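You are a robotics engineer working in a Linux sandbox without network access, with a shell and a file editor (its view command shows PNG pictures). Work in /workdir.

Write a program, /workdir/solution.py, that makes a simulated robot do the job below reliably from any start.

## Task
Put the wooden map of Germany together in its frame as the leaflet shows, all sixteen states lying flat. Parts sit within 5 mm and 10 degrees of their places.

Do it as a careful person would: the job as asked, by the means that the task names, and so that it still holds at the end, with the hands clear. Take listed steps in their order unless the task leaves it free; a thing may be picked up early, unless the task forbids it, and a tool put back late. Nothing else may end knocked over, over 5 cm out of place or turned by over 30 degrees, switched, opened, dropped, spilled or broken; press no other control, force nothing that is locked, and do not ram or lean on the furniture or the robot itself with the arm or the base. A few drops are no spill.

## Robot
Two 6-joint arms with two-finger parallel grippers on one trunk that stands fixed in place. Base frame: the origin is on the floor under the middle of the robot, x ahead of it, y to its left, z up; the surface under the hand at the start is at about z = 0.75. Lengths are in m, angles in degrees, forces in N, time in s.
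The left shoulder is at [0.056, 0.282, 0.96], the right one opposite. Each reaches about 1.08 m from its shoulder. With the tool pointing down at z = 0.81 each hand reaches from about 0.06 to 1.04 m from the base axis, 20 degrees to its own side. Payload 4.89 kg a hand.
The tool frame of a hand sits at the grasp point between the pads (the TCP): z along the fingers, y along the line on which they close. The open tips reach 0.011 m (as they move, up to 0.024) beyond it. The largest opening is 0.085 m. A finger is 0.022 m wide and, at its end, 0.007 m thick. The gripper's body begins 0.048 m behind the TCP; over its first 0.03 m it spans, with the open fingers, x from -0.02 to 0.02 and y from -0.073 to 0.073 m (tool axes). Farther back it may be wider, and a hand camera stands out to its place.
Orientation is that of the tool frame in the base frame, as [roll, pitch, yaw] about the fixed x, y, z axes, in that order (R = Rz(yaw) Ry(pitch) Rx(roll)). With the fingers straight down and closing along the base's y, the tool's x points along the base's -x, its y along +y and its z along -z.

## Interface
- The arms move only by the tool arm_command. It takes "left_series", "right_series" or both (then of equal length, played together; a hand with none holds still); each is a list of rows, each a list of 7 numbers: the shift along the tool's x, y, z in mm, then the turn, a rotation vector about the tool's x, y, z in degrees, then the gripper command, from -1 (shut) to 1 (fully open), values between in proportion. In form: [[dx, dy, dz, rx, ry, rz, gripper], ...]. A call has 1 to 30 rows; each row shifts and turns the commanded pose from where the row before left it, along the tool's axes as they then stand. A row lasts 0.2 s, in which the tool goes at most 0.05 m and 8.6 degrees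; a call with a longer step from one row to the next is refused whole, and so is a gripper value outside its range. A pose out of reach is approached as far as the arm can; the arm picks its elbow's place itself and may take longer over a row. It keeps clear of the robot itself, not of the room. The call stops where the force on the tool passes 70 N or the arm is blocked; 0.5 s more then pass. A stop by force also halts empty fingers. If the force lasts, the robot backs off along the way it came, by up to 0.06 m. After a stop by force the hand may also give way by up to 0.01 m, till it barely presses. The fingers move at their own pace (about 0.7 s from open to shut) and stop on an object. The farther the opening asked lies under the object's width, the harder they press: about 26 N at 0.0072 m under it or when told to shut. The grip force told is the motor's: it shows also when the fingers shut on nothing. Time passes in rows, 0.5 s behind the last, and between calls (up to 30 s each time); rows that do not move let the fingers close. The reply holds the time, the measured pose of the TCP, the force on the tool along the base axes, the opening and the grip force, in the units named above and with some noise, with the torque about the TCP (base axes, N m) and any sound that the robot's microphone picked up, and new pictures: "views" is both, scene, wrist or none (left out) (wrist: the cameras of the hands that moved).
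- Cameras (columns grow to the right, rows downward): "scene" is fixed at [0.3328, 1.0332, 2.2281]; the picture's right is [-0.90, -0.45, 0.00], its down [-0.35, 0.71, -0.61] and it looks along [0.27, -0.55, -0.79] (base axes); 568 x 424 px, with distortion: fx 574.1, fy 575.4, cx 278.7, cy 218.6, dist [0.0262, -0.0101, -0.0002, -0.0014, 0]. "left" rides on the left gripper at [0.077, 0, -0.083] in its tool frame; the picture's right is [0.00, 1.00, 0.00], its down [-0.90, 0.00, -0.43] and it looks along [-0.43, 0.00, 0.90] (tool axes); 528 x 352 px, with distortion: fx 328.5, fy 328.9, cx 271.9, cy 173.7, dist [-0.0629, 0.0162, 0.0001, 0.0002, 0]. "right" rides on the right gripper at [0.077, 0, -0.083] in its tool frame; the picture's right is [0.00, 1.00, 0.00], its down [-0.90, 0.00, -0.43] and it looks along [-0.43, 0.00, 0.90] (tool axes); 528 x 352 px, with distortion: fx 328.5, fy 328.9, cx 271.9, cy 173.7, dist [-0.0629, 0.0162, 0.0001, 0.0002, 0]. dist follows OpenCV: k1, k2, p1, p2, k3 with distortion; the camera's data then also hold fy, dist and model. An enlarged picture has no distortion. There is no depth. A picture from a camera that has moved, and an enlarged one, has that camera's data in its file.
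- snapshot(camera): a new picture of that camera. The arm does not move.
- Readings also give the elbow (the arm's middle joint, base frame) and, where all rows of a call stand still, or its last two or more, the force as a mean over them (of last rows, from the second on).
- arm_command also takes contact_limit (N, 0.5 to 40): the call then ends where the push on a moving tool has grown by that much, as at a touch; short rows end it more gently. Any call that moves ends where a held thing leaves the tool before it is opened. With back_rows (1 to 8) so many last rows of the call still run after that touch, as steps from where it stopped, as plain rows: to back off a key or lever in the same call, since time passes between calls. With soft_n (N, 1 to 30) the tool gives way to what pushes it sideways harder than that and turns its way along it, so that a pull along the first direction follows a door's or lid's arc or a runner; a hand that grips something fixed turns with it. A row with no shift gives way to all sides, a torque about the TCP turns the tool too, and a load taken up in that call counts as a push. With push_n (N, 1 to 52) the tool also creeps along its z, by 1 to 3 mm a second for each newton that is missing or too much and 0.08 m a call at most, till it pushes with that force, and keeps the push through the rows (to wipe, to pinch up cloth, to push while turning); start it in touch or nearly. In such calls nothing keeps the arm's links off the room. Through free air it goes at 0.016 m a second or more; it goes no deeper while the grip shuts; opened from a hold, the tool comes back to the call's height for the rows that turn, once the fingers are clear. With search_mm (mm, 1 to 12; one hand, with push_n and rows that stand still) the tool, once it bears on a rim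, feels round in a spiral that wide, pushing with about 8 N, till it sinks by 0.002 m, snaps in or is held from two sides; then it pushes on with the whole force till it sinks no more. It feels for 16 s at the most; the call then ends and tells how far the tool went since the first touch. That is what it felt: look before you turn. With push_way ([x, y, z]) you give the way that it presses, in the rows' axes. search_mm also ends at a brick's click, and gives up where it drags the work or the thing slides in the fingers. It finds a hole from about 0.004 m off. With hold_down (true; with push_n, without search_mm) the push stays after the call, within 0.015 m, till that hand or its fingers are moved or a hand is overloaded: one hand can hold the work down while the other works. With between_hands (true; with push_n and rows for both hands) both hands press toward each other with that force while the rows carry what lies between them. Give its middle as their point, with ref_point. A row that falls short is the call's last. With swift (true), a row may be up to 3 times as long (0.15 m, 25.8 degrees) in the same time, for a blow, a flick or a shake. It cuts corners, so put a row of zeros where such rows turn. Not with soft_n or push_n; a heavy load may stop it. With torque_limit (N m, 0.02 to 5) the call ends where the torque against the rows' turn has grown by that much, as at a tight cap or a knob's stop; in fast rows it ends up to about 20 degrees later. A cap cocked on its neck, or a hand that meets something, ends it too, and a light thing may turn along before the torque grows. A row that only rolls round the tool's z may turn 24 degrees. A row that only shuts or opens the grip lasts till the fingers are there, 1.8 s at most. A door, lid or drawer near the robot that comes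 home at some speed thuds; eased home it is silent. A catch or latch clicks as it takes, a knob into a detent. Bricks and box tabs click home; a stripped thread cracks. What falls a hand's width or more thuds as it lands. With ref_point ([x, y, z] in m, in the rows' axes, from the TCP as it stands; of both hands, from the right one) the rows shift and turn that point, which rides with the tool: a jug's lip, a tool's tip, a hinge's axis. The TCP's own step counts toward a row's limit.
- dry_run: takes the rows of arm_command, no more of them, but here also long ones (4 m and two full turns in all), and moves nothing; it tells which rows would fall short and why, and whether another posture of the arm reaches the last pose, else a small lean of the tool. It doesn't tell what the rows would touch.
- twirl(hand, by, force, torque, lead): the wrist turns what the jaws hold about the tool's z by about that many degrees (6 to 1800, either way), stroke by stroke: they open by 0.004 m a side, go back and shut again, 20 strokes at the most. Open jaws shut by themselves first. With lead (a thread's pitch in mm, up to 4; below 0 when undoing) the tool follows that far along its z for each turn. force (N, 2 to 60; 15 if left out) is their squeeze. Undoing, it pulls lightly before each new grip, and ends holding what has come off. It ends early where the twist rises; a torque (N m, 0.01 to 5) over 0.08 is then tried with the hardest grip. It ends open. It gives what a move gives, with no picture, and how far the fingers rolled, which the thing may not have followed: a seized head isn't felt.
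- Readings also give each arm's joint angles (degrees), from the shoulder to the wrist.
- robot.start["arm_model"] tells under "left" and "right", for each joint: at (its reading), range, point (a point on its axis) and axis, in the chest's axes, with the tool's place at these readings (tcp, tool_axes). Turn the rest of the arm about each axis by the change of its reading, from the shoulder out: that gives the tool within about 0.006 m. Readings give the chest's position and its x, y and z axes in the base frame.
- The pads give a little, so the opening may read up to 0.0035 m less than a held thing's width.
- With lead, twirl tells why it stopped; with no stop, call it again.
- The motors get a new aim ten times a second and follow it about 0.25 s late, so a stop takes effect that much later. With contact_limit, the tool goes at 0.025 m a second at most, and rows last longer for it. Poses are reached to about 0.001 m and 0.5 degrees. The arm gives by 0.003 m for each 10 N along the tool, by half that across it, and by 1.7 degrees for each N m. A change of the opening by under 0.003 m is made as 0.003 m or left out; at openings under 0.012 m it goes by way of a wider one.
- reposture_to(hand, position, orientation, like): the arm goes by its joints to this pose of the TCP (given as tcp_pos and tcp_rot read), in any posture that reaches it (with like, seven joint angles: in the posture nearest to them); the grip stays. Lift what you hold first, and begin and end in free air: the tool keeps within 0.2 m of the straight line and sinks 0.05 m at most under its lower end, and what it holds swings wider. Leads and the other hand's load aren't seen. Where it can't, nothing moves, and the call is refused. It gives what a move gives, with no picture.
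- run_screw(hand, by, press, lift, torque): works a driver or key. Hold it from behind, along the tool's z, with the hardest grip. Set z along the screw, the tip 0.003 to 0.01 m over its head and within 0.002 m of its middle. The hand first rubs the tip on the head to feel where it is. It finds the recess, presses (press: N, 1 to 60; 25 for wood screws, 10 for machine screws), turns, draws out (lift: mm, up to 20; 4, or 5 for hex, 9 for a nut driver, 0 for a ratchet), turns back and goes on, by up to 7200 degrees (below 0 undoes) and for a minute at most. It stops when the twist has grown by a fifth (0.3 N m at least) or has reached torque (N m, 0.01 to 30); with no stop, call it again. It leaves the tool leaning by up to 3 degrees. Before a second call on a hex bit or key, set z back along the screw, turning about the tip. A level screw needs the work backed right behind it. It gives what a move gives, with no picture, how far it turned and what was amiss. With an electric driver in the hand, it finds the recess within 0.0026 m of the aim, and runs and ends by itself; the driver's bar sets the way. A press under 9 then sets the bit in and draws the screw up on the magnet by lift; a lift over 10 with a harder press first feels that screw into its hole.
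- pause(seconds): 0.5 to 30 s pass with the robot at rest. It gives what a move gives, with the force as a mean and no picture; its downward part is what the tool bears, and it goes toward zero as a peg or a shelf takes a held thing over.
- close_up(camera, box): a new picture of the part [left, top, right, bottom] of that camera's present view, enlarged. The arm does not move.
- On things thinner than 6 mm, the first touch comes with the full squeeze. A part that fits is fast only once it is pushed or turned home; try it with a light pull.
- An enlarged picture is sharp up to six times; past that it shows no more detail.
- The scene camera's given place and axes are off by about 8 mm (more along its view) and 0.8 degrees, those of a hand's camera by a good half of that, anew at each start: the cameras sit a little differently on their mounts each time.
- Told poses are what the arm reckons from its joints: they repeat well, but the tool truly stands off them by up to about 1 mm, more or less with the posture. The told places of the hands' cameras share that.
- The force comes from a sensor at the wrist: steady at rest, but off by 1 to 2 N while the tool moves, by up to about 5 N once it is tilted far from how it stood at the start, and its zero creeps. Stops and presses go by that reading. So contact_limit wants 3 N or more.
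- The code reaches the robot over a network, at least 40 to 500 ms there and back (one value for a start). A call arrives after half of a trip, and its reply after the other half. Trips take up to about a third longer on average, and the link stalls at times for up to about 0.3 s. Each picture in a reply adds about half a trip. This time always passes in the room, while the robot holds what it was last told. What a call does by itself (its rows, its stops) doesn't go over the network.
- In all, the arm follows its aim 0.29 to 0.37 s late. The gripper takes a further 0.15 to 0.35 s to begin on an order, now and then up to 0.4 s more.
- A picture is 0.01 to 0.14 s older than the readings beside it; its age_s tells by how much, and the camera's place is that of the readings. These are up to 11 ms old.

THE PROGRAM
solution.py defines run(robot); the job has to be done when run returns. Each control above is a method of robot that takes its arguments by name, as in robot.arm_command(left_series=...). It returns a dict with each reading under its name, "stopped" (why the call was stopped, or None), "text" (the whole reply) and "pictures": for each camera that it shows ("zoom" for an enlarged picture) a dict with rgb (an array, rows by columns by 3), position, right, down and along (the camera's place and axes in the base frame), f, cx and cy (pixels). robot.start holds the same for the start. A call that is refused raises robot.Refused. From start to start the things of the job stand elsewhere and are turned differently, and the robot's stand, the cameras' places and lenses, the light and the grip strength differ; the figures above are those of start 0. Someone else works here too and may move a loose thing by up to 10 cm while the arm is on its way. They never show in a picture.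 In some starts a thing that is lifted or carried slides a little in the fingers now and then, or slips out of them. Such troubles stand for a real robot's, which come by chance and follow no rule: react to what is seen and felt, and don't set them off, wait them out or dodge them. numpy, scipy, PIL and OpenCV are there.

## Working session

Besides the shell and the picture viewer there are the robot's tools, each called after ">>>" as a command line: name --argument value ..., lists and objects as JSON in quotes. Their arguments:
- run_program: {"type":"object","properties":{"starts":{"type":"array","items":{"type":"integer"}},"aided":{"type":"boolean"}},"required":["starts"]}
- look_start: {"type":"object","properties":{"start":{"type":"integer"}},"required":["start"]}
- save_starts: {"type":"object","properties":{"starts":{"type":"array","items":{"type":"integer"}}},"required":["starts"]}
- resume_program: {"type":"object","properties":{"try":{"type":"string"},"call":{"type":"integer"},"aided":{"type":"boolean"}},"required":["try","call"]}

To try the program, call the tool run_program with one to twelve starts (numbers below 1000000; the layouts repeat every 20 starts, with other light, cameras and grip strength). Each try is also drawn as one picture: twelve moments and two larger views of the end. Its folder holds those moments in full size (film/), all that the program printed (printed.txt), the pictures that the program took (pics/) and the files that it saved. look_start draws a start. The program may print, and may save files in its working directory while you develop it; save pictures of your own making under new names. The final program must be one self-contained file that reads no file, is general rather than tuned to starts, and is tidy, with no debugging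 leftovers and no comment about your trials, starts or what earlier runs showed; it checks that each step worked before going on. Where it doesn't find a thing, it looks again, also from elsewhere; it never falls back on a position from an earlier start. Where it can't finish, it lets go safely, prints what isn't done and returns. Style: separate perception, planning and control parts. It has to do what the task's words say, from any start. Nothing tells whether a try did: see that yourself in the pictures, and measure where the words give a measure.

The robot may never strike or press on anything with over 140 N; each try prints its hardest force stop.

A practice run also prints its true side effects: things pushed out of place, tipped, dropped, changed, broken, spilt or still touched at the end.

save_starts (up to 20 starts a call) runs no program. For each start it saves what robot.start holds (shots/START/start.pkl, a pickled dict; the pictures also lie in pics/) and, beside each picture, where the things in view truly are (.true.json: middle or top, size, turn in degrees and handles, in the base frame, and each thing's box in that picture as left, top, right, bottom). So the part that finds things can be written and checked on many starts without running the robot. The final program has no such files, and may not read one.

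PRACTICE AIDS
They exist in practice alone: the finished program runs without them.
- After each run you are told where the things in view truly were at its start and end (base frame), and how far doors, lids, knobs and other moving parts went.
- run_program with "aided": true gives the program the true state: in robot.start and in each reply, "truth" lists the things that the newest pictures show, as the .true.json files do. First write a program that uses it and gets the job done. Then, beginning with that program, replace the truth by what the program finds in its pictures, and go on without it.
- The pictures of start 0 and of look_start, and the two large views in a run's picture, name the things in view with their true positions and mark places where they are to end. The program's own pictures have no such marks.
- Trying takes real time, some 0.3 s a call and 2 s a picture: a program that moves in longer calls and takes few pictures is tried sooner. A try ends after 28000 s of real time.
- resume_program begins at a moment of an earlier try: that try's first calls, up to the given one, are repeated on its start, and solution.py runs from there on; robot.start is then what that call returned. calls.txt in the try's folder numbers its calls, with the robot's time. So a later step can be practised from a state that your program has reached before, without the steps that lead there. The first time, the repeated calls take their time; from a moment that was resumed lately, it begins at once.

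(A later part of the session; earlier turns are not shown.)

View /workdir/v/a.png

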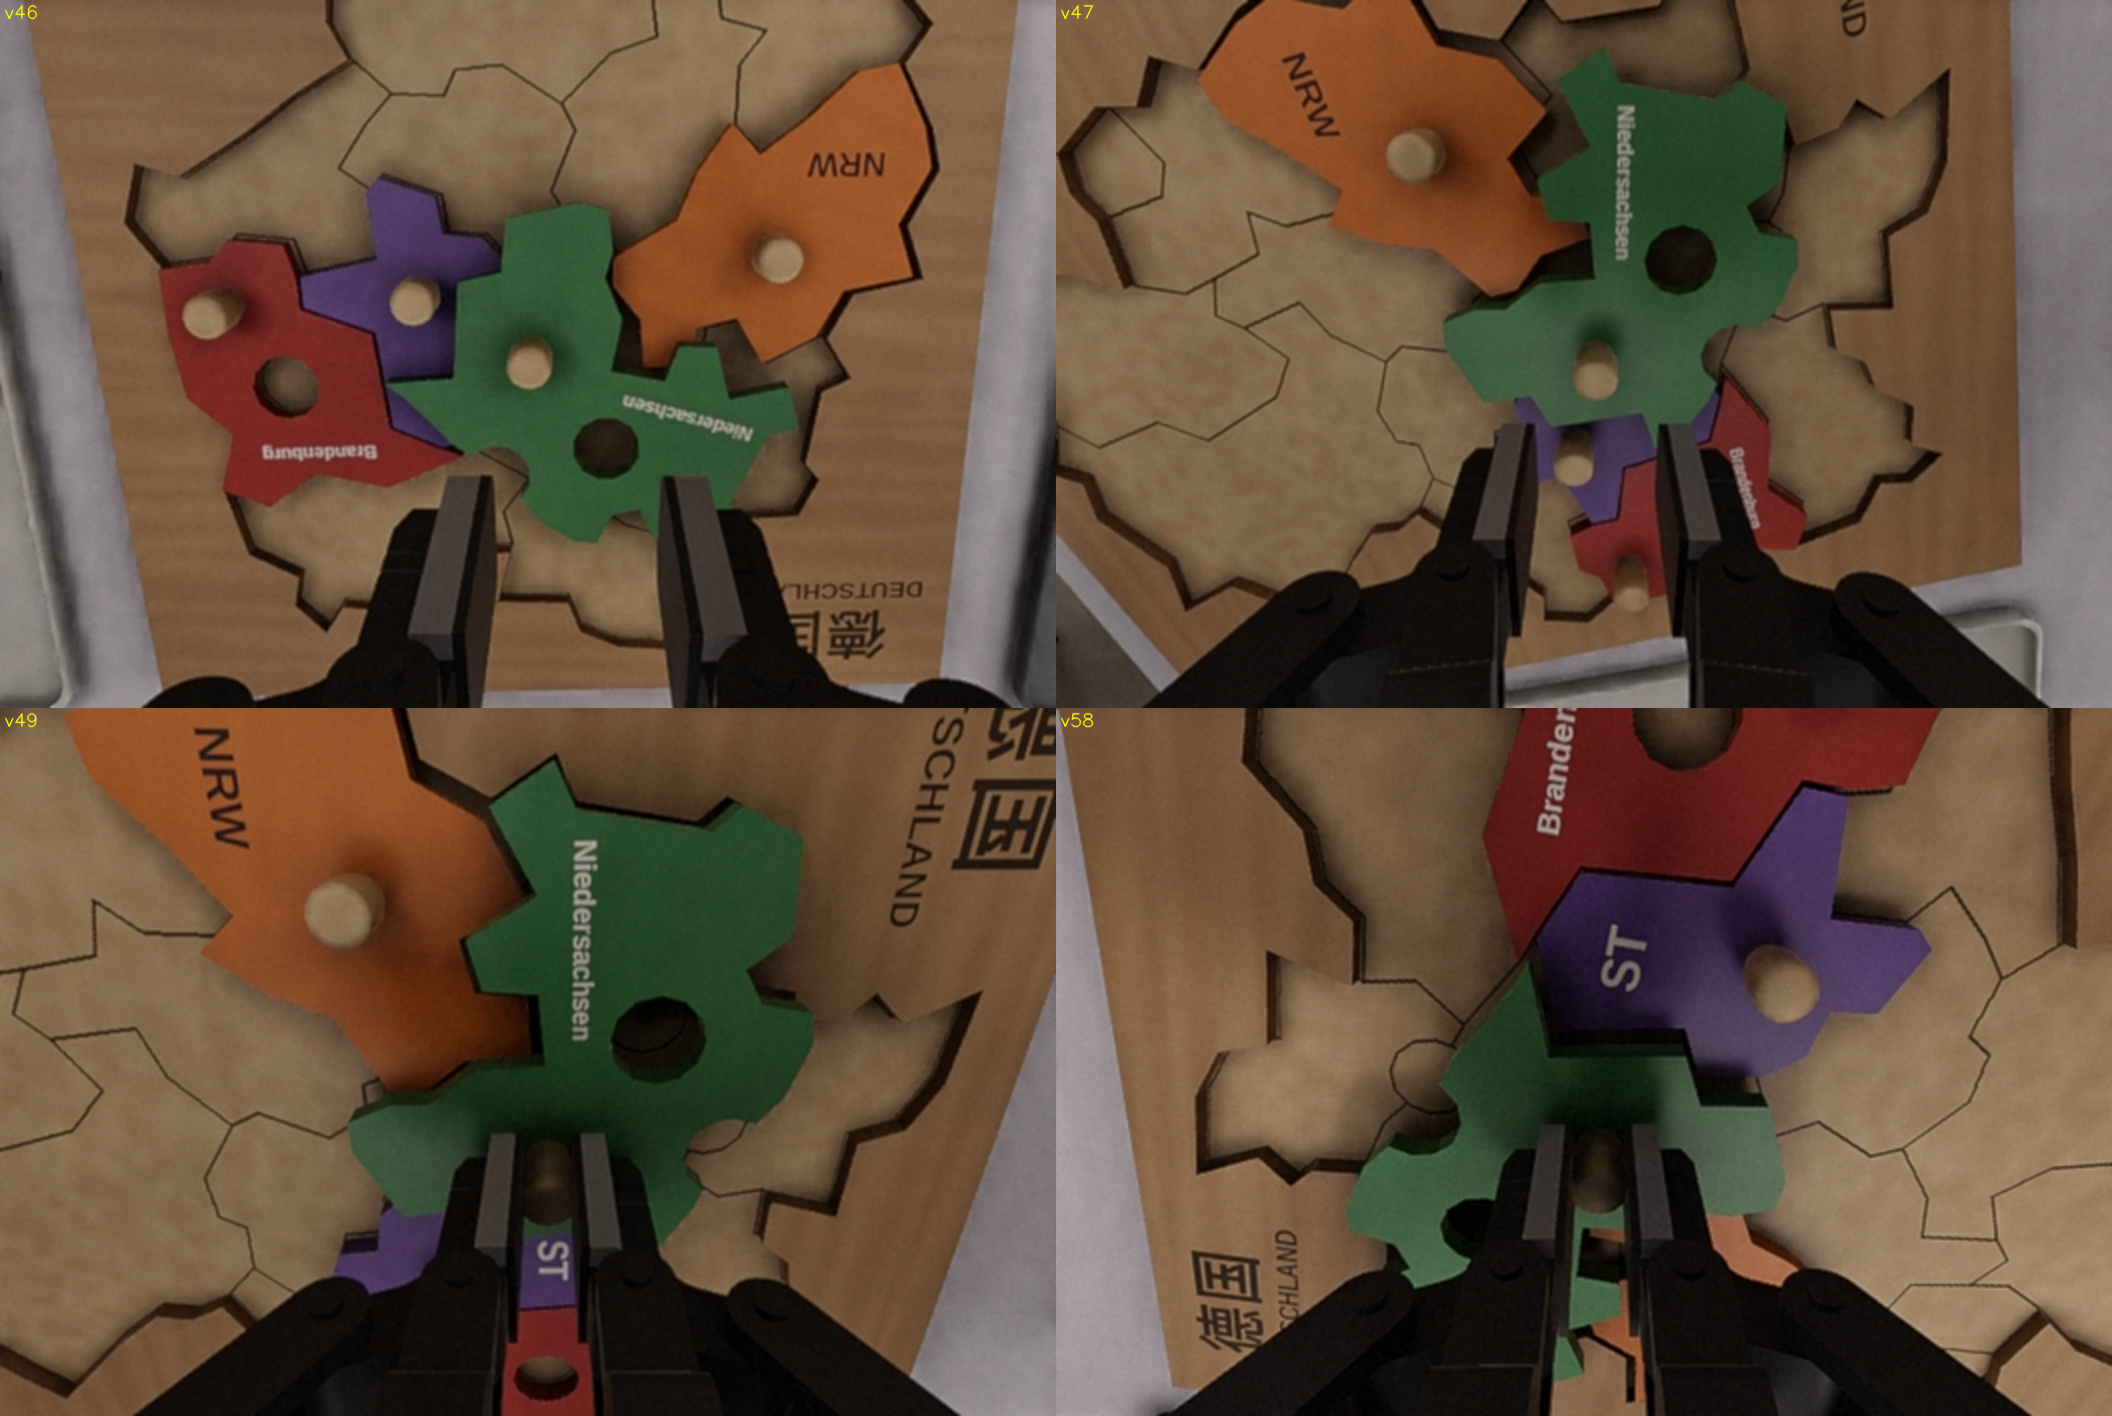

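```bash
cd /workdir && wc -l parts/*.py && cat build.sh mkdrop.sh && cat dev/drop.py && cut -c1-200 parts/1_model.py | head -150
```

```text
  322 parts/1_model.py
  561 parts/2_perception.py
  227 parts/3_planning.py
  134 parts/4_control.py
  393 parts/5_job.py
 1637 total
#!/bin/bash
cd /workdir; cat parts/*.py > solution.py
if [ "$1" = dev ]; then cat dev/hook.py >> solution.py; fi
python3 -c "import ast;ast.parse(open('/workdir/solution.py').read())"; wc -l solution.py
#!/bin/bash
cd /workdir; ./build.sh dev; sed "s/__WHICH__/$1/" dev/drop.py >> solution.py

# ---- development: practise the recovery by opening the jaws in mid carry ----
_DROPPED = set()
_TRUTH = {}
_carry = Job.carry
_WHICH = __WHICH__
def _carry2(self, arm, shape, in_hand, place):
    if shape.name in _DROPPED or shape.name not in _WHICH:
        return _carry(self, arm, shape, in_hand, place)
    _DROPPED.add(shape.name)
    rng = np.random.default_rng(int(abs(self.frame[0, 3]) * 1000) + len(_DROPPED))
    height = TABLE_HEIGHT + CARRY_HEIGHT
    arm.rise(height - lowest_of(shape, arm.pose @ in_hand))
    poses = route(arm.reach, arm.aim, raised(place, height - lowest_of(shape, place)) @ inv(in_hand), self.frame)
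    steps = [step_of(inv(a) @ b) for a, b in zip([arm.aim, *poses], poses)][:28]
    k = int(rng.integers(0, len(steps)))
    steps = (steps + [np.zeros(6)] * 2)[:k + 3]
    rows = [[*map(float, s), -1.0 if i < k else -0.4] for i, s in enumerate(steps)]
    arm.read(arm.robot.arm_command(**{f"{arm.side}_series": rows}))
    arm.aim = arm.pose; arm.jaws = 25; arm.set_jaws(0)
    _p(f"  DROP {shape.name} row {k}/{len(poses)} hand {_r(arm.pose[:3, 3], 0)} view {len(_VIEWS)}")
    t = arm.robot.snapshot(camera="scene").get("truth") or []
    for x in (t["things"] if isinstance(t, dict) else t):
        if x["name"].split()[0] == shape.name.lower().split()[0] and x["name"].split()[0] + " " + x["name"].split()[1] != "x":
            _p("   TRUTH", x["name"], x["centre"], "yaw", x["yaw"], "tilt", x["tilt"], x["foot_top_z"])
    raise Interrupted("dropped")
Job.carry = _carry2
"""Puts the wooden map of Germany together in its frame, in the order of the leaflet.

The hand cameras are calibrated on the frame's engraved borders. Each part is found by its outline and
colour, taken by its knob, measured in the fingers against the frame and its neighbours, lowered in
small steps with an eye on the force, and checked once it is let go.

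Sections: geometry, the puzzle, perception, planning, control, the job.
Lengths are in mm and poses are 4 x 4 matrices in the robot's base frame, unless said otherwise.
"""
from contextlib import contextmanager, suppress
from dataclasses import dataclass
from itertools import product

import cv2
import numpy as np
from scipy import ndimage
from scipy.optimize import least_squares, minimize
from scipy.spatial.transform import Rotation

# ======================================================================================================
# Geometry
# ======================================================================================================

inv = np.linalg.inv
norm = np.linalg.norm


def pose_of(position=(0, 0, 0), turn=(0, 0, 0)):
    """A pose from a position and a rotation vector in degrees."""
    pose = np.eye(4)
    pose[:3, :3] = Rotation.from_rotvec(np.array(turn, float), degrees=True).as_matrix()
    pose[:3, 3] = position
    return pose


def flat_pose(x=0.0, y=0.0, z=0.0, yaw=0.0):
    return pose_of((x, y, z), (0, 0, yaw))


def step_of(pose):
    """The six numbers of a pose: its position and its rotation vector in degrees."""
    return np.r_[pose[:3, 3], Rotation.from_matrix(pose[:3, :3]).as_rotvec(degrees=True)]


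def stepped(pose, step):
    """The pose after a step along and about its own axes."""
    return pose @ pose_of(step[:3], step[3:])


def shifted(pose, shift):
    return pose_of(shift) @ pose


def raised(pose, height):
    return shifted(pose, (0, 0, height))


def transform(pose, points):
    return np.asarray(points, float) @ pose[:3, :3].T + pose[:3, 3]


def yaw_of(pose):
    return np.degrees(np.arctan2(pose[1, 0], pose[0, 0]))


def lean_of(pose):
    """The angle between the pose's z axis and the z axis that it is told in."""
    return np.degrees(np.arccos(np.clip(pose[2, 2], -1, 1)))


def wrap(angle):
    return (angle + 180) % 360 - 180


def at_height(points, z):
    return np.c_[points, np.full(len(points), z, float)]


def circle(radius, count, centre=(0, 0)):
    """A regular polygon, clockwise."""
    angles = -2 * np.pi * np.arange(count) / count
    return np.asarray(centre) + radius * np.c_[np.cos(angles), np.sin(angles)]


def grown(polygon, distance):
    """A clockwise polygon with all its sides moved outward."""
    sides = np.roll(polygon, -1, axis=0) - polygon
    normals = np.c_[-sides[:, 1], sides[:, 0]] / norm(sides, axis=1)[:, None]
    before = np.roll(normals, 1, axis=0)
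    return polygon + distance * (normals + before) / (1 + (normals * before).sum(axis=1))[:, None]


def sides_of(polygon):
    return list(zip(polygon, np.roll(polygon, -1, axis=0)))


def dotted(segments, spacing, margin=1.0):
    """Points along line segments, off their ends, and the normals to their left."""
    points, normals = [], []
    for start, end in segments:
        length = norm(end - start)
        along = (end - start) / length
        free = max(length - 2 * margin, 0)
        count = max(1, round(free / spacing))
        for offset in (length - free) / 2 + free * (np.arange(count) + 0.5) / count:
            points.append(start + offset * along)
            normals.append((-along[1], along[0]))
    return np.array(points), np.array(normals)


def depth_in(polygon, points):
    """How far each point lies inside a polygon; negative outside."""
    contour = np.float32(polygon).reshape(-1, 1, 2)
    return np.array([cv2.pointPolygonTest(contour, (float(x), float(y)), True) for x, y in points])


def box_corners(*ranges):
    return np.array(list(product(*ranges)), float)


# ======================================================================================================
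# The puzzle
#
# Map coordinates: the origin is the middle of the frame's top face, x east, y north. A part's own
# coordinates have the same axes, with the origin in its underside, beneath the knob.
# ======================================================================================================

TABLE_HEIGHT = 750.0
FRAME_SIZE = (260.0, 330.0, 13.0)
RECESS_DEPTH = 5.0
PLATE_THICKNESS = 6.8
PART_HEIGHT = 24.0
KNOB_RADIUS = 6.0
PINCH_HEIGHT = 17.0      # where the pads hold a knob
PEG_RADIUS = 9.0
HOLE_RADIUS = 10.0
HALF_GAP = 0.42
SMALL_RADIUS = 20.0
# What a part may lie on: the table, a tray, the floor of the recess, the frame's top, the parts in it.
SURFACES = TABLE_HEIGHT + np.array([0.0, 4.0, 8.0, 13.0, 8.0 + PLATE_THICKNESS])

# Corners of the borders; the first OUTER_CORNERS of them run clockwise round the country.
OUTER_CORNERS = 69
CORNERS = np.array([
    (-46.08, 149.99), (-23.93, 148.07), (-11.51, 142.16), (-7.78, 131.07), (14.57, 130.24), (9.73, 112.49),
    (24.75, 112.47), (30.92, 120.39), (41.07, 122.40), (50.99, 132.98), (65.76, 131.05), (72.00, 140.41),
    (80.60, 130.28), (78.13, 120.02), (93.12, 111.30), (98.08, 88.13), (91.81, 69.90), (103.81, 57.99),
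    (106.05, 37.51), (105.54, 18.51), (113.75, 5.85), (108.09, -9.76), (96.63, -6.04), (75.86, -17.64),
    (62.32, -26.64), (45.77, -35.53), (50.76, -45.42), (49.51, -55.25), (60.62, -68.97), (84.07, -92.21),
    (57.80, -117.49), (64.46, -141.32), (43.40, -135.08), (15.97, -146.10), (1.01, -140.97),
```

```bash
cd /workdir && cat parts/2_perception.py
```

```text
# ======================================================================================================
# Perception
# ======================================================================================================

def camera_pose(picture):
    """The camera's pose as the robot tells it."""
    axes = np.column_stack([picture["right"], picture["down"], picture["along"]])
    pose = pose_of(np.array(picture["position"]) * 1000)
    pose[:3, :3] = Rotation.from_matrix(axes).as_matrix()
    return pose


def finger_blocks(opening):
    """Boxes in the tool frame that enclose the fingers."""
    blocks = []
    for side in (-1, 1):
        for half_width, inner, outer, back, front in ((11.5, -0.5, 8, -15, 25.5), (12, 5, 15, -25, 15),
                                                      (15, -1, 26, -50, -8), (19, 10, 48, -50, -22)):
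            blocks.append(box_corners((-half_width, half_width),
                                      (side * (opening / 2 + inner), side * (opening / 2 + outer)),
                                      (back, front)))
    return blocks


def knob_block(bottom=PLATE_THICKNESS):
    ring = circle(KNOB_RADIUS + 0.3, 12)
    return np.vstack([at_height(ring, bottom), at_height(ring, PART_HEIGHT)])


class View:
    """An undistorted picture from a hand's camera, with the camera's calibrated pose."""

    def __init__(self, picture, correction, tool, opening):
        self.rgb = np.float32(picture["rgb"])
        self.told_pose = camera_pose(picture)
        self.pose = self.told_pose @ correction
        self.tool = tool
        self.focal = picture["f"]
        self.centre = np.array([picture["cx"], picture["cy"]]) - 0.5
        self.fingers = self.blank()
        for block in finger_blocks(opening):
            self.paint_hull(self.fingers, transform(tool, block))

    def blank(self):
        return np.zeros(self.rgb.shape[:2], np.uint8)

    def project(self, points):
        local = transform(inv(self.pose), points)
        return local[..., :2] / np.maximum(local[..., 2:], 1) * self.focal + self.centre

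    def pixels_per_mm(self, point):
        return self.focal / max(transform(inv(self.pose), point)[2], 30)

    def faces(self, body):
        return transform(inv(self.pose), body.pose[:3, 3])[2] > body.shape.radius / 2

    def paint_hull(self, mask, points):
        pixels = np.clip(self.project(points), -2e4, 2e4)
        cv2.fillConvexPoly(mask, cv2.convexHull(np.int32(np.round(pixels))), 1)

    def paint_plate(self, mask, shape, pose, layers=4):
        for z in np.linspace(shape.top, 0, layers):
            layer = self.blank()
            for polygon, value in [(shape.outline, 1)] + [(hole, 0) for hole in shape.holes]:
                pixels = np.clip(self.project(transform(pose, at_height(polygon, z))), -2e4, 2e4)
                cv2.fillPoly(layer, [np.int32(np.round(pixels))], value)
            mask |= layer

    def sample(self, pixels):
        """The colours at a two-dimensional array of pixel places."""
        return cv2.remap(self.rgb, np.float32(pixels), None, cv2.INTER_LINEAR, borderMode=cv2.BORDER_REPLICATE)

    def shows(self, pixels, covered, margin=0):
        """Which pixels lie in the picture and off the covered area."""
        size = np.array(covered.shape[::-1])
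        inside = ((pixels >= margin) & (pixels <= size - 1 - margin)).all(axis=-1)
        whole = np.clip(np.round(pixels), 0, size - 1).astype(int)
        return inside & (covered[whole[..., 1], whole[..., 0]] == 0)


# ---- Fitting shapes to the edges in a picture ----------------------------------------------------------

class Body:
    """A shape at a supposed pose, with how far that may be off along and about the axes of a pivot (mm, degrees)."""

    def __init__(self, shape, pose, slack, pivot=np.eye(4), parent=None, held=False, sunk=False):
        self.shape = shape
        self.supposed = pose       # relative to the parent, if there is one
        self.local = pose
        self.slack = np.array(slack, float)
        self.pivot = pivot         # in the shape's coordinates
        self.parent = parent
        self.held = held
        self.sunk = sunk           # lies in the frame, so that the foot of its wall is hidden
        self.swell = 0.0           # blur and glow move all edges in or out by a fraction of a pixel
        self.seen = 0              # the number of its edge dots in view
        self.support = 0.0         # the share of those that lie on an edge in the picture

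    @property
    def pose(self):
        return self.parent.pose @ self.local if self.parent else self.local

    def agrees(self, support=0.6, seen=25):
        return self.seen >= seen and self.support >= support


def widened(mask, pixels):
    size = 2 * int(round(pixels)) + 1
    return cv2.dilate(mask, cv2.getStructuringElement(cv2.MORPH_ELLIPSE, (size, size)))


class Cover:
    """What hides what: the fingers hide all, a held part all else, knobs the plates, plates the frame."""

    def __init__(self, view, bodies):
        held, knobs, plates, tops = (view.blank() for _ in range(4))
        for body in bodies:
            if body.shape is not FRAME and view.faces(body):
                view.paint_hull(knobs, transform(body.pose, knob_block()))
                view.paint_plate(held if body.held else plates, body.shape, body.pose)
                view.paint_plate(tops, body.shape, body.pose, layers=1)
        self.view = view
        self.of_knobs = widened(view.fingers, 3)
        self.of_plates = self.of_knobs | widened(knobs | held, 2)
        self.of_rim = self.of_plates | widened(tops, 2)
        self.of_lines = self.of_plates | widened(plates, 4)

    def over(self, body, kind):
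        if body.shape is FRAME:
            return self.of_lines if kind == LINE else self.of_rim
        if kind == KNOB:
            return self.of_knobs
        own = self.view.blank()
        self.view.paint_hull(own, transform(body.pose, knob_block()))
        if kind == FOOT:
            self.view.paint_plate(own, body.shape, body.pose, layers=1)
        return (self.of_knobs if body.held else self.of_plates) | widened(own, 2)


class EdgeMatch:
    """A body's visible edge dots, each paired with the best edge in the picture across it."""

    def __init__(self, view, body, cover, reach):
        shape, pose = body.shape, body.pose
        pixels = view.project(transform(pose, shape.points))
        tangents = np.cross(shape.outward, (0, 0, 1))
        along = view.project(transform(pose, shape.points + 0.1 * tangents)) - pixels
        along /= np.maximum(norm(along, axis=1), 1e-9)[:, None]
        across = np.c_[-along[:, 1], along[:, 0]]
        off_face = view.project(transform(pose, shape.points + 0.1 * shape.outward)) - pixels
        across *= np.sign((across * off_face).sum(axis=1))[:, None]
        wall_ends = shape.points + np.outer(shape.wall, (0, 0, 1))
        wall = ((view.project(transform(pose, wall_ends)) - pixels) * across).sum(axis=1)

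        visible = np.zeros(len(pixels), bool)
        for kind in np.unique(shape.kind):
            chosen = shape.kind == kind
            visible[chosen] = view.shows(pixels[chosen], cover.over(body, kind), margin=4)
        visible &= (shape.kind != FOOT) | ((wall < -3) & (not body.sunk))
        visible &= (shape.kind != KNOB) | (wall < 1)
        self.body, self.view = body, view
        self.points, self.kind = shape.points[visible], shape.kind[visible]
        self.across, self.wall = across[visible], wall[visible]
        self.scale = view.pixels_per_mm(transform(pose, self.points.mean(axis=0))) if visible.any() else 1.0
        self.reach = max(1.5, reach * self.scale)
        self.targets, self.weights = pixels[visible], np.zeros(visible.sum())
        self.pixels = self.targets
        if visible.any():
            self.search(along[visible])

    def search(self, along):
        """Moves each target to the likeliest edge: a dark line, or where the face's own colour ends."""
        extent = 2 * int(np.ceil(self.reach + 4))
        offsets = np.arange(-extent, extent + 1) / 2
        grid = self.targets[:, None] + offsets[None, :, None] * self.across[:, None]
        profiles = sum(self.view.sample(grid + side * along[:, None]) for side in (-1.2, 0, 1.2)) / 3
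        smooth = ndimage.gaussian_filter1d(profiles, 1.5, axis=1)
        level = norm(smooth, axis=2).max(axis=1, keepdims=True) + 30
        slope = np.gradient(smooth, axis=1) * 2
        strength = norm(slope, axis=2) / level
        is_line = self.kind == LINE
        curve = np.gradient(slope[is_line].sum(axis=2), axis=1) * 2
        strength[is_line] = np.maximum(curve, 0) / level[is_line] / np.sqrt(3)

        face = smooth[:, :4].mean(axis=1, keepdims=True)
        unlike_face = norm(np.roll(smooth, 5, axis=1) - face, axis=2) / (norm(face, axis=2) + 30)
        first = np.where((self.kind == BRINK)[:, None], 0.15 + np.exp(-(unlike_face / 0.15) ** 2), 1)
        peaks = ((strength >= np.roll(strength, 1, axis=1)) & (strength > np.roll(strength, -1, axis=1))
                 & (np.abs(offsets) <= self.reach) & (strength > 0.012))
        score = peaks * first * strength / (strength + 0.06) * np.exp(-0.7 * (offsets / self.reach) ** 2)

        rows, best = np.arange(len(score)), np.clip(score.argmax(axis=1), 1, len(offsets) - 2)
        before, peak, after = (strength[rows, best + k] for k in (-1, 0, 1))
        fraction = np.clip(0.5 * (before - after) / np.minimum(before - 2 * peak + after, -1e-9), -1, 1)
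        self.targets = self.targets + (offsets[best] + fraction / 2)[:, None] * self.across
        self.weights = (score.max(axis=1) > 0) * (peak / (peak + 0.03)) ** 2
        self.weights *= np.where((self.wall > 0.2) & (self.wall < 2.5), 0.4, 1)

    def best_shift(self, span):
        """The level shift of the body, by up to span (mm), that lays all its dots on edges at once."""
        steps = np.arange(-span, span + 0.01, max(0.25, 0.7 / self.scale))
        shifts = at_height(box_corners(steps, steps), 0)
        middle = transform(self.body.pose, self.points.mean(axis=0))
        moves = self.view.project(middle + shifts) - self.view.project(middle)
        half = max(1.0, 0.25 * self.scale) * self.across
        inner, outer = (np.log(self.view.sample(self.pixels + side * half + moves[:, None]) + 20) for side in (-1, 1))
        contrast = norm(outer - inner, axis=2)
        score = (contrast / (contrast + 0.2)).mean(axis=1) - 0.04 * (norm(shifts, axis=1) / span) ** 2
        return shifts[score.argmax()]

    def misses(self):
        """How far, in pixels, each edge in the picture lies outside its dot."""
        pixels = self.view.project(transform(self.body.pose, self.points))
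        return ((self.targets - pixels) * self.across).sum(axis=1) - self.body.swell * (self.kind != LINE)

    def slopes(self, pose):
        """How far each dot moves across its edge per step along and about the axes of a pose."""
        points = transform(self.body.pose, self.points)
        x, y, z = transform(inv(self.view.pose), points).T
        du, dv = self.across.T
        in_camera = np.c_[du, dv, -(du * x + dv * y) / z] * (self.view.focal / z)[:, None]
        pull = in_camera @ self.view.pose[:3, :3].T @ pose[:3, :3]
        return np.c_[pull, np.radians(np.cross(transform(inv(pose), points), pull))]

    def on_edge(self):
        return (self.weights > 0.03) & (np.abs(self.misses()) < max(0.8, 0.25 * self.scale))


def adjust(bodies, matches):
    """One robust Gauss-Newton step for the poses of all bodies."""
    swell_slack = 0.2
    first = {id(body): 7 * index for index, body in enumerate(bodies)}
    normal, pull = np.zeros((7 * len(bodies),) * 2), np.zeros(7 * len(bodies))
    for body in bodies:
        own = first[id(body)] + np.arange(7)
        off = np.r_[step_of(inv(body.supposed @ body.pivot) @ body.local @ body.pivot), body.swell]
        stiffness = 1 / np.r_[body.slack, swell_slack] ** 2
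        normal[own, own] += stiffness
        pull[own] -= stiffness * off
    for match in matches:
        body, misses = match.body, match.misses()
        columns = list(first[id(body)] + np.arange(7))
        slopes = np.c_[match.slopes(body.pose @ body.pivot), match.kind != LINE]
        if body.parent:
            columns += list(first[id(body.parent)] + np.arange(6))
            slopes = np.c_[slopes, match.slopes(body.parent.pose)]
        edge_noise = np.hypot(0.5, 0.2 * match.scale)
        weights = match.weights / (1 + (misses / (match.reach / 3)) ** 2) ** 2 / edge_noise ** 2
        normal[np.ix_(columns, columns)] += slopes.T @ (slopes * weights[:, None])
        pull[columns] += slopes.T @ (weights * misses)
    steps = np.linalg.solve(normal, pull).reshape(-1, 7)
    for body, step in zip(bodies, steps):
        body.local = stepped(body.local @ body.pivot, step[:6]) @ inv(body.pivot)
        body.swell += step[6]


def snap(view, body, span, others=()):
    """Shifts a body to where it best meets the edges, as the start for a fit."""
    match = EdgeMatch(view, body, Cover(view, [body, *others]), 0)
    if len(match.points) > 10:
        body.local = shifted(body.local, match.best_shift(span))


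def fit(views, bodies, reaches=(2.5, 1.5, 0.8, 0.4), others=()):
    """Moves the bodies onto the edges in the views, looking less far (mm) for edges in each round."""
    for reach in reaches:
        covers = [Cover(view, [*bodies, *others]) for view in views]
        matches = [EdgeMatch(cover.view, body, cover, reach) for cover in covers for body in bodies]
        for _ in range(4):
            adjust(bodies, matches)
    for body in bodies:
        own = [match for match in matches if match.body is body]
        on_edge = np.concatenate([match.on_edge() for match in own])
        of_knob = on_edge[np.concatenate([match.kind == KNOB for match in own])]
        body.seen, body.support = len(on_edge), on_edge.sum() / max(len(on_edge), 1)
        if len(of_knob) > 8:
            body.support = min(body.support, of_knob.mean() + 0.2)


def fit_part(views, body, span=0.0, others=()):
    """Fits one part that may be off by up to span (mm) from where it is supposed to be."""
    if span:
        snap(views[-1], body, span, others)
    fit(views, [body], (0.9, 0.6, 0.4) if body.shape.is_small else (1.5 + span / 2, 1.5, 0.8, 0.4), others)
    return body


def pinch_of(in_hand):
    """Where the pads hold a knob, in the part's coordinates: z along the knob, y the way they close."""
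    return flat_pose(z=PINCH_HEIGHT, yaw=np.degrees(np.arctan2(-in_hand[1, 0], in_hand[1, 1])))


def squared(in_hand):
    """A part's pose in the tool frame, with the knob flat between the pads."""
    pinch = pinch_of(in_hand)
    return in_hand @ pinch @ pose_of(turn=(np.degrees(np.arcsin(in_hand[1, 2])), 0, 0)) @ inv(pinch)


def locate_held(views, name, tool, in_hand):
    """The part in the fingers: where it is supposed to be, or else where it has slid and swung to."""
    def settled(body):
        body.shape = shape
        if not shape.is_small:
            snap(views[-1], body, 2.5)
        fit(views, [body], (0.9, 0.6, 0.4) if shape.is_small else (1.5, 1.0, 0.6, 0.4))
        return body

    shape = WITH_FOOT[name]
    slack = np.array((0.7, 0.7, 0.3, 0.3, 0.7, 3) if shape.is_small else (1.5, 1.0, 1, 0.3, 2, 3))
    supposed, pinch = tool @ squared(in_hand), pinch_of(in_hand)
    best = settled(Body(shape, supposed, slack, pinch, held=True))
    if best.agrees(support=0.8):
        return best
    expected, merit = max(best.seen, 1), best.support
    for slide, swing in product((0, 2.5, 5, 8), (0, -7, 7, -15, 15, -25, 25)):
        moved = supposed @ pinch @ pose_of((0, 0, -slide), (0, swing, 0)) @ inv(pinch)
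        body = settled(fit_part(views, Body(PARTS[name], moved, slack * (2, 1, 2, 1, 2, 2), pinch, held=True), span=3))
        rival = body.support * min(1.0, body.seen / expected) - 0.05 - 0.02 * norm((body.pose - moved)[:3, 3])
        if body.agrees() and rival > merit:
            best, merit = body, rival
    return best


# ---- Searching a picture for a shape -------------------------------------------------------------------

def colour_likeness(rgb, colour):
    """From 1 to 0: how well colours pass for a paint, under light of unknown strength and a slight cast."""
    ratio = np.log(rgb + 12) - np.log(colour + 12)
    brightness = ratio.mean(axis=-1)
    tint = norm(ratio - brightness[..., None], axis=-1)
    vividness = np.std(np.log(colour + 12))
    return np.exp(-(tint / (0.17 + 0.55 * vividness)) ** 2 - (brightness / 0.75) ** 2)


class Overhead:
    """A view redrawn as if seen from straight above, true to scale at one height."""
    DIRECTIONS = 8

    def __init__(self, view, low, high, z, cell):
        self.low, self.cell = low, cell
        xs, ys = (np.arange(a, b, cell / 2) - cell / 4 for a, b in zip(low, high))
        fine = np.stack(np.broadcast_arrays(xs[None, :len(xs) // 2 * 2], ys[:len(ys) // 2 * 2, None], z), -1)
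        pixels = view.project(fine)
        rgb = view.sample(pixels)
        self.rgb = cv2.resize(rgb, None, fx=0.5, fy=0.5, interpolation=cv2.INTER_AREA)
        self.shown = view.shows(pixels[::2, ::2], widened(view.fingers, 3), margin=1)
        self.edges = self.edge_maps(rgb)

    def edge_maps(self, fine_rgb):
        """For each direction of an edge's normal, from 0 to 1: how clearly such an edge passes by."""
        smooth = np.log(cv2.GaussianBlur(fine_rgb, (0, 0), 1.0) + 20)
        dx, dy = (cv2.Sobel(smooth, cv2.CV_32F, *order) / 4 for order in ((1, 0), (0, 1)))
        cosine, sine = (dx * dx - dy * dy).sum(axis=2), (2 * dx * dy).sum(axis=2)
        power = np.hypot(cosine, sine) + 1e-9
        strength = power / (power + 0.12 ** 2)
        maps = []
        for angle in 2 * np.pi * np.arange(self.DIRECTIONS) / self.DIRECTIONS:
            aligned = np.maximum((cosine * np.cos(angle) + sine * np.sin(angle)) / power, 0)
            spread = cv2.dilate(np.float32(strength * aligned ** 2), np.ones((3, 3), np.uint8))
            coarse = cv2.resize(spread, None, fx=0.5, fy=0.5, interpolation=cv2.INTER_AREA)
            maps.append(np.where(self.shown, coarse, 0.25))
        return np.float32(maps)

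    def likeness(self, colour):
        return np.float32(np.where(self.shown, colour_likeness(self.rgb, np.array(colour, float)), 0.3))

    def mean_around(self, values, radius):
        size = 2 * int(radius / self.cell) + 1
        return cv2.blur(values * self.shown, (size, size))

    def place_of(self, cells):
        rows, columns = np.divmod(cells, self.shown.shape[1])
        return self.low + np.c_[columns, rows] * self.cell

    def gather(self, maps, cells, offsets, layers=0):
        """For each cell, the mean of the maps at some offsets (mm) from it."""
        height, width = self.shown.shape
        columns, rows = np.round(offsets / self.cell).astype(int).T
        index = cells[:, None] + (layers * height * width + rows * width + columns)
        return maps.take(index, mode="wrap").mean(axis=1)

    def edge_score(self, cells, points, normals):
        angles = np.arctan2(normals[:, 1], normals[:, 0])
        layers = np.round(angles / np.pi * self.DIRECTIONS).astype(int) % self.DIRECTIONS
        return self.gather(self.edges, cells, points, layers)


def anywhere(places):
    return np.ones(len(places), bool)


SQUASHES = [np.eye(2)] + [np.eye(2) - loss * np.outer(way, way)
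                          for loss in (0.1, 0.2, 0.3) for way in circle(1.0, 12)[:6]]


class Search:
    """Finds likely poses of shapes that lie flat, in one view, on a surface at about a known height."""

    def __init__(self, view, surface, cell=1.5, distance=480):
        height, width = view.fingers.shape
        rays = np.c_[(box_corners((0, width), (0, height)) - view.centre) / view.focal, np.ones(4)]
        rays = rays @ view.pose[:3, :3].T
        eye = view.pose[:3, 3]
        spread = rays[:, :2] * ((eye[2] - surface) / np.maximum(-rays[:, 2], 0.05))[:, None]
        spread = np.clip(spread, -distance, distance)
        low, high = eye[:2] + spread.min(axis=0) - 60, eye[:2] + spread.max(axis=0) + 60
        self.view, self.surface = view, surface
        self.plates = Overhead(view, low, high, surface + PLATE_THICKNESS, cell)
        self.knobs = Overhead(view, low, high, surface + PART_HEIGHT - 1, cell)

    def promising_cells(self, shape, paint, allowed, by_knob):
        """Cells worth a closer look, and what the top of a knob at each of them counts."""
        plates, knobs = self.plates, self.knobs
        painted = plates.mean_around(paint, 140 if shape is FRAME else min(16, shape.radius / 2))
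        if not by_knob:
            cells = np.flatnonzero(painted > (0.7 if shape is FRAME else 0.5) * painted.max())
            return cells[allowed(plates.place_of(cells))], 0
        top = knobs.likeness(shape.colour if shape.is_peg else KNOB_COLOUR)
        cells = np.flatnonzero((knobs.mean_around(top, 4.5) > 0.15) & (shape.is_small | (painted > 0.25)))
        cells = cells[allowed(plates.place_of(cells))]
        score = knobs.edge_score(cells, *round_edge(KNOB_RADIUS, 16)) + knobs.gather(top, cells, circle(4.2, 8))
        kept = np.argsort(-score)[:1200]
        return cells[kept], score[kept] * (0.7 if shape.is_small else 0.15)

    def poses(self, shape, allowed=anywhere, leaning=False, count=3):
        """The likeliest poses, best first; allowed tells for an array of places which may be taken.

        What leans looks foreshortened, and its knob is off its place.
        """
        plates = self.plates
        paint = plates.likeness(shape.colour)
        cells, knob_score = self.promising_cells(shape, paint, allowed, by_knob=shape is not FRAME and not leaning)
        if len(cells) == 0:
            return []
        dots = np.flatnonzero(shape.kind == BRINK)
        dots = dots[::max(1, len(dots) // (120 if shape is FRAME else 50))]
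        turns = 1 if shape.is_peg else int(2 * np.pi * shape.radius / (1.8 * plates.cell))
        best, best_yaw = np.full(len(cells), -1.0), np.zeros(len(cells))
        for yaw, squash in product(np.arange(turns) * 360 / turns, SQUASHES if leaning else SQUASHES[:1]):
            turn = flat_pose(yaw=yaw)[:2, :2].T
            points, normals = shape.points[dots, :2] @ turn @ squash, shape.outward[dots, :2] @ turn
            score = (plates.edge_score(cells, points, normals)
                     + 0.6 * plates.gather(paint, cells, (points - 1.3 * plates.cell * normals)[::2])
                     - 0.3 * plates.gather(paint, cells, (points + 2.5 * plates.cell * normals)[::2]))
            best_yaw = np.where(score > best, yaw, best_yaw)
            best = np.maximum(score, best)
        best += knob_score

        places, found = plates.place_of(cells), []
        z = self.surface + PLATE_THICKNESS - shape.top
        while len(found) < count and best.max() > 0.55:
            top = best.argmax()
            found.append(flat_pose(*places[top], z, best_yaw[top]))
            self.scores = getattr(self, "scores", []) + [best[top]]
            best[norm(places - places[top], axis=1) < (15 if leaning else 5)] = -1
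        return found


def face_colour(view, body):
    """The colour that the view shows where the body's paint should be."""
    shape = body.shape
    if shape.is_peg:
        points = np.vstack([at_height(circle(4.8, 24), PART_HEIGHT), at_height(circle(7.6, 24), shape.top)])
    else:
        points = (shape.points - 2.0 * shape.outward)[shape.kind == BRINK]
    pixels = view.project(transform(body.pose, points))
    pixels = pixels[view.shows(pixels, view.fingers)]
    return np.median(view.sample(pixels[None])[0], axis=0) if len(pixels) else np.zeros(3)


def knob_colour(view, body):
    pixels = view.project(transform(body.pose, at_height(circle(3.0, 12), PART_HEIGHT)))
    return np.median(view.sample(pixels[None])[0], axis=0)


def credibility(view, body):
    """From 0 to 1: how well the edges and colours in a view bear out a fitted part."""
    shape = body.shape
    colours = colour_likeness(face_colour(view, body), shape.colour)
    if shape.is_small and not shape.is_peg:
        colours = min(colours, colour_likeness(knob_colour(view, body), np.array(KNOB_COLOUR, float)))
    in_view = min(1.0, body.seen / ((0.25 if shape.is_peg else 0.45) * len(shape.points)))
    return body.support * in_view * min(1.0, colours / 0.35)


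LYING_SLACK = (5, 5, 2.5, 0.5, 0.5, 6)


def locate_lying(view, shape, pose):
    """A part that lies near a pose. A small one shows its distance poorly, so it is put on the nearest surface."""
    body = fit_part([view], Body(shape, pose, LYING_SLACK), span=5)
    surface = min(SURFACES, key=lambda z: abs(z - body.pose[2, 3]))
    if shape.is_small and lean_of(body.pose) < 2:
        ray = body.pose[:3, 3] - view.pose[:3, 3]
        place = body.pose[:3, 3] + ray * (surface - body.pose[2, 3]) / ray[2]
        body = fit_part([view], Body(shape, flat_pose(*place, yaw_of(body.pose)), (2, 2, 0.3, 0.2, 0.2, 6)))
    return body


def locate_tilted(view, name, pose):
    """A part that has come to rest on something, and seems to lie near a pose."""
    shape = WITH_KNOB[name]
    middle = pose_of((*shape.outline.mean(axis=0), PLATE_THICKNESS))
    eye, centre = view.pose[:3, 3], (pose @ middle)[:3, 3]
    guesses = [pose]
    for lean, bearing in product((9, 20, 33), np.radians(range(0, 360, 45))):
        turn = lean * np.array([np.cos(bearing), np.sin(bearing), 0])
        guess = pose_of(centre, turn) @ flat_pose(yaw=yaw_of(pose)) @ inv(middle)
        lift = SURFACES[1] - lowest_of(shape, guess)
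        guesses.append(shifted(guess, (eye - centre) * lift / (eye - centre)[2]))
    bodies = [Body(shape, guess, (8, 8, 8, 8, 8, 12), middle) for guess in guesses]
    for body in bodies:
        snap(view, body, 5)
        fit([view], [body], reaches=np.array([4, 3, 2, 1.5, 0.8, 0.4]).clip(max=1.2 if shape.is_small else 4))
    return max(bodies, key=lambda body: credibility(view, body))


def find_part(search, shape, allowed):
    """The ways in which the part may lie in a searched view, each with its credibility, best first."""
    found = []
    for pose in search.poses(shape, allowed):
        body = Body(shape, pose, LYING_SLACK)
        fit([search.view], [body])
        belief = credibility(search.view, body)
        if belief > 0.85:
            return [(body, belief)]
        if belief > (0.5 if shape.is_small else 0.6):
            found.append((body, belief))
    return sorted(found, key=lambda pair: -pair[1])


def find_frame(view, parts_in_frame=()):
    """The frame, wherever it lies in the view, or None."""
    search = Search(view, TABLE_HEIGHT + FRAME_SIZE[2] - PLATE_THICKNESS, cell=4.0)
    for pose in search.poses(FRAME):
        frame = Body(FRAME, pose, (8, 8, 8, 1, 1, 2))
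        covering = [Body(PARTS[name], PARTS[name].home, np.ones(6), parent=frame) for name in parts_in_frame]
        fit([view], [frame], reaches=(9, 7, 5, 3, 2, 1, 0.5), others=covering)
        if frame.agrees(seen=250):
            return frame
    return None


def calibrate(sightings, frame_guess):
    """The correction to a camera's told pose, and the frame's pose, that explain views of the frame.

    Each sighting is the camera's told pose and the frame's pose as seen from the camera.
    """
    level = flat_pose(*frame_guess[:2, 3], TABLE_HEIGHT + FRAME_SIZE[2], yaw_of(frame_guess))
    arm_error = np.array([0.5, 0.5, 0.5, 0.12, 0.12, 0.12])
    slack = np.array([7, 7, 7, 1, 1, 1, 50, 50, 1.5, 0.1, 0.1, 10])

    def misses(x):
        correction, frame = stepped(np.eye(4), x[:6]), stepped(level, x[6:])
        each = [step_of(inv(told @ correction) @ frame @ inv(seen)) / arm_error for told, seen in sightings]
        return np.concatenate([*each, x / slack])

    x = least_squares(misses, np.zeros(12), loss="soft_l1", f_scale=2).x
    return stepped(np.eye(4), x[:6]), stepped(level, x[6:])
```

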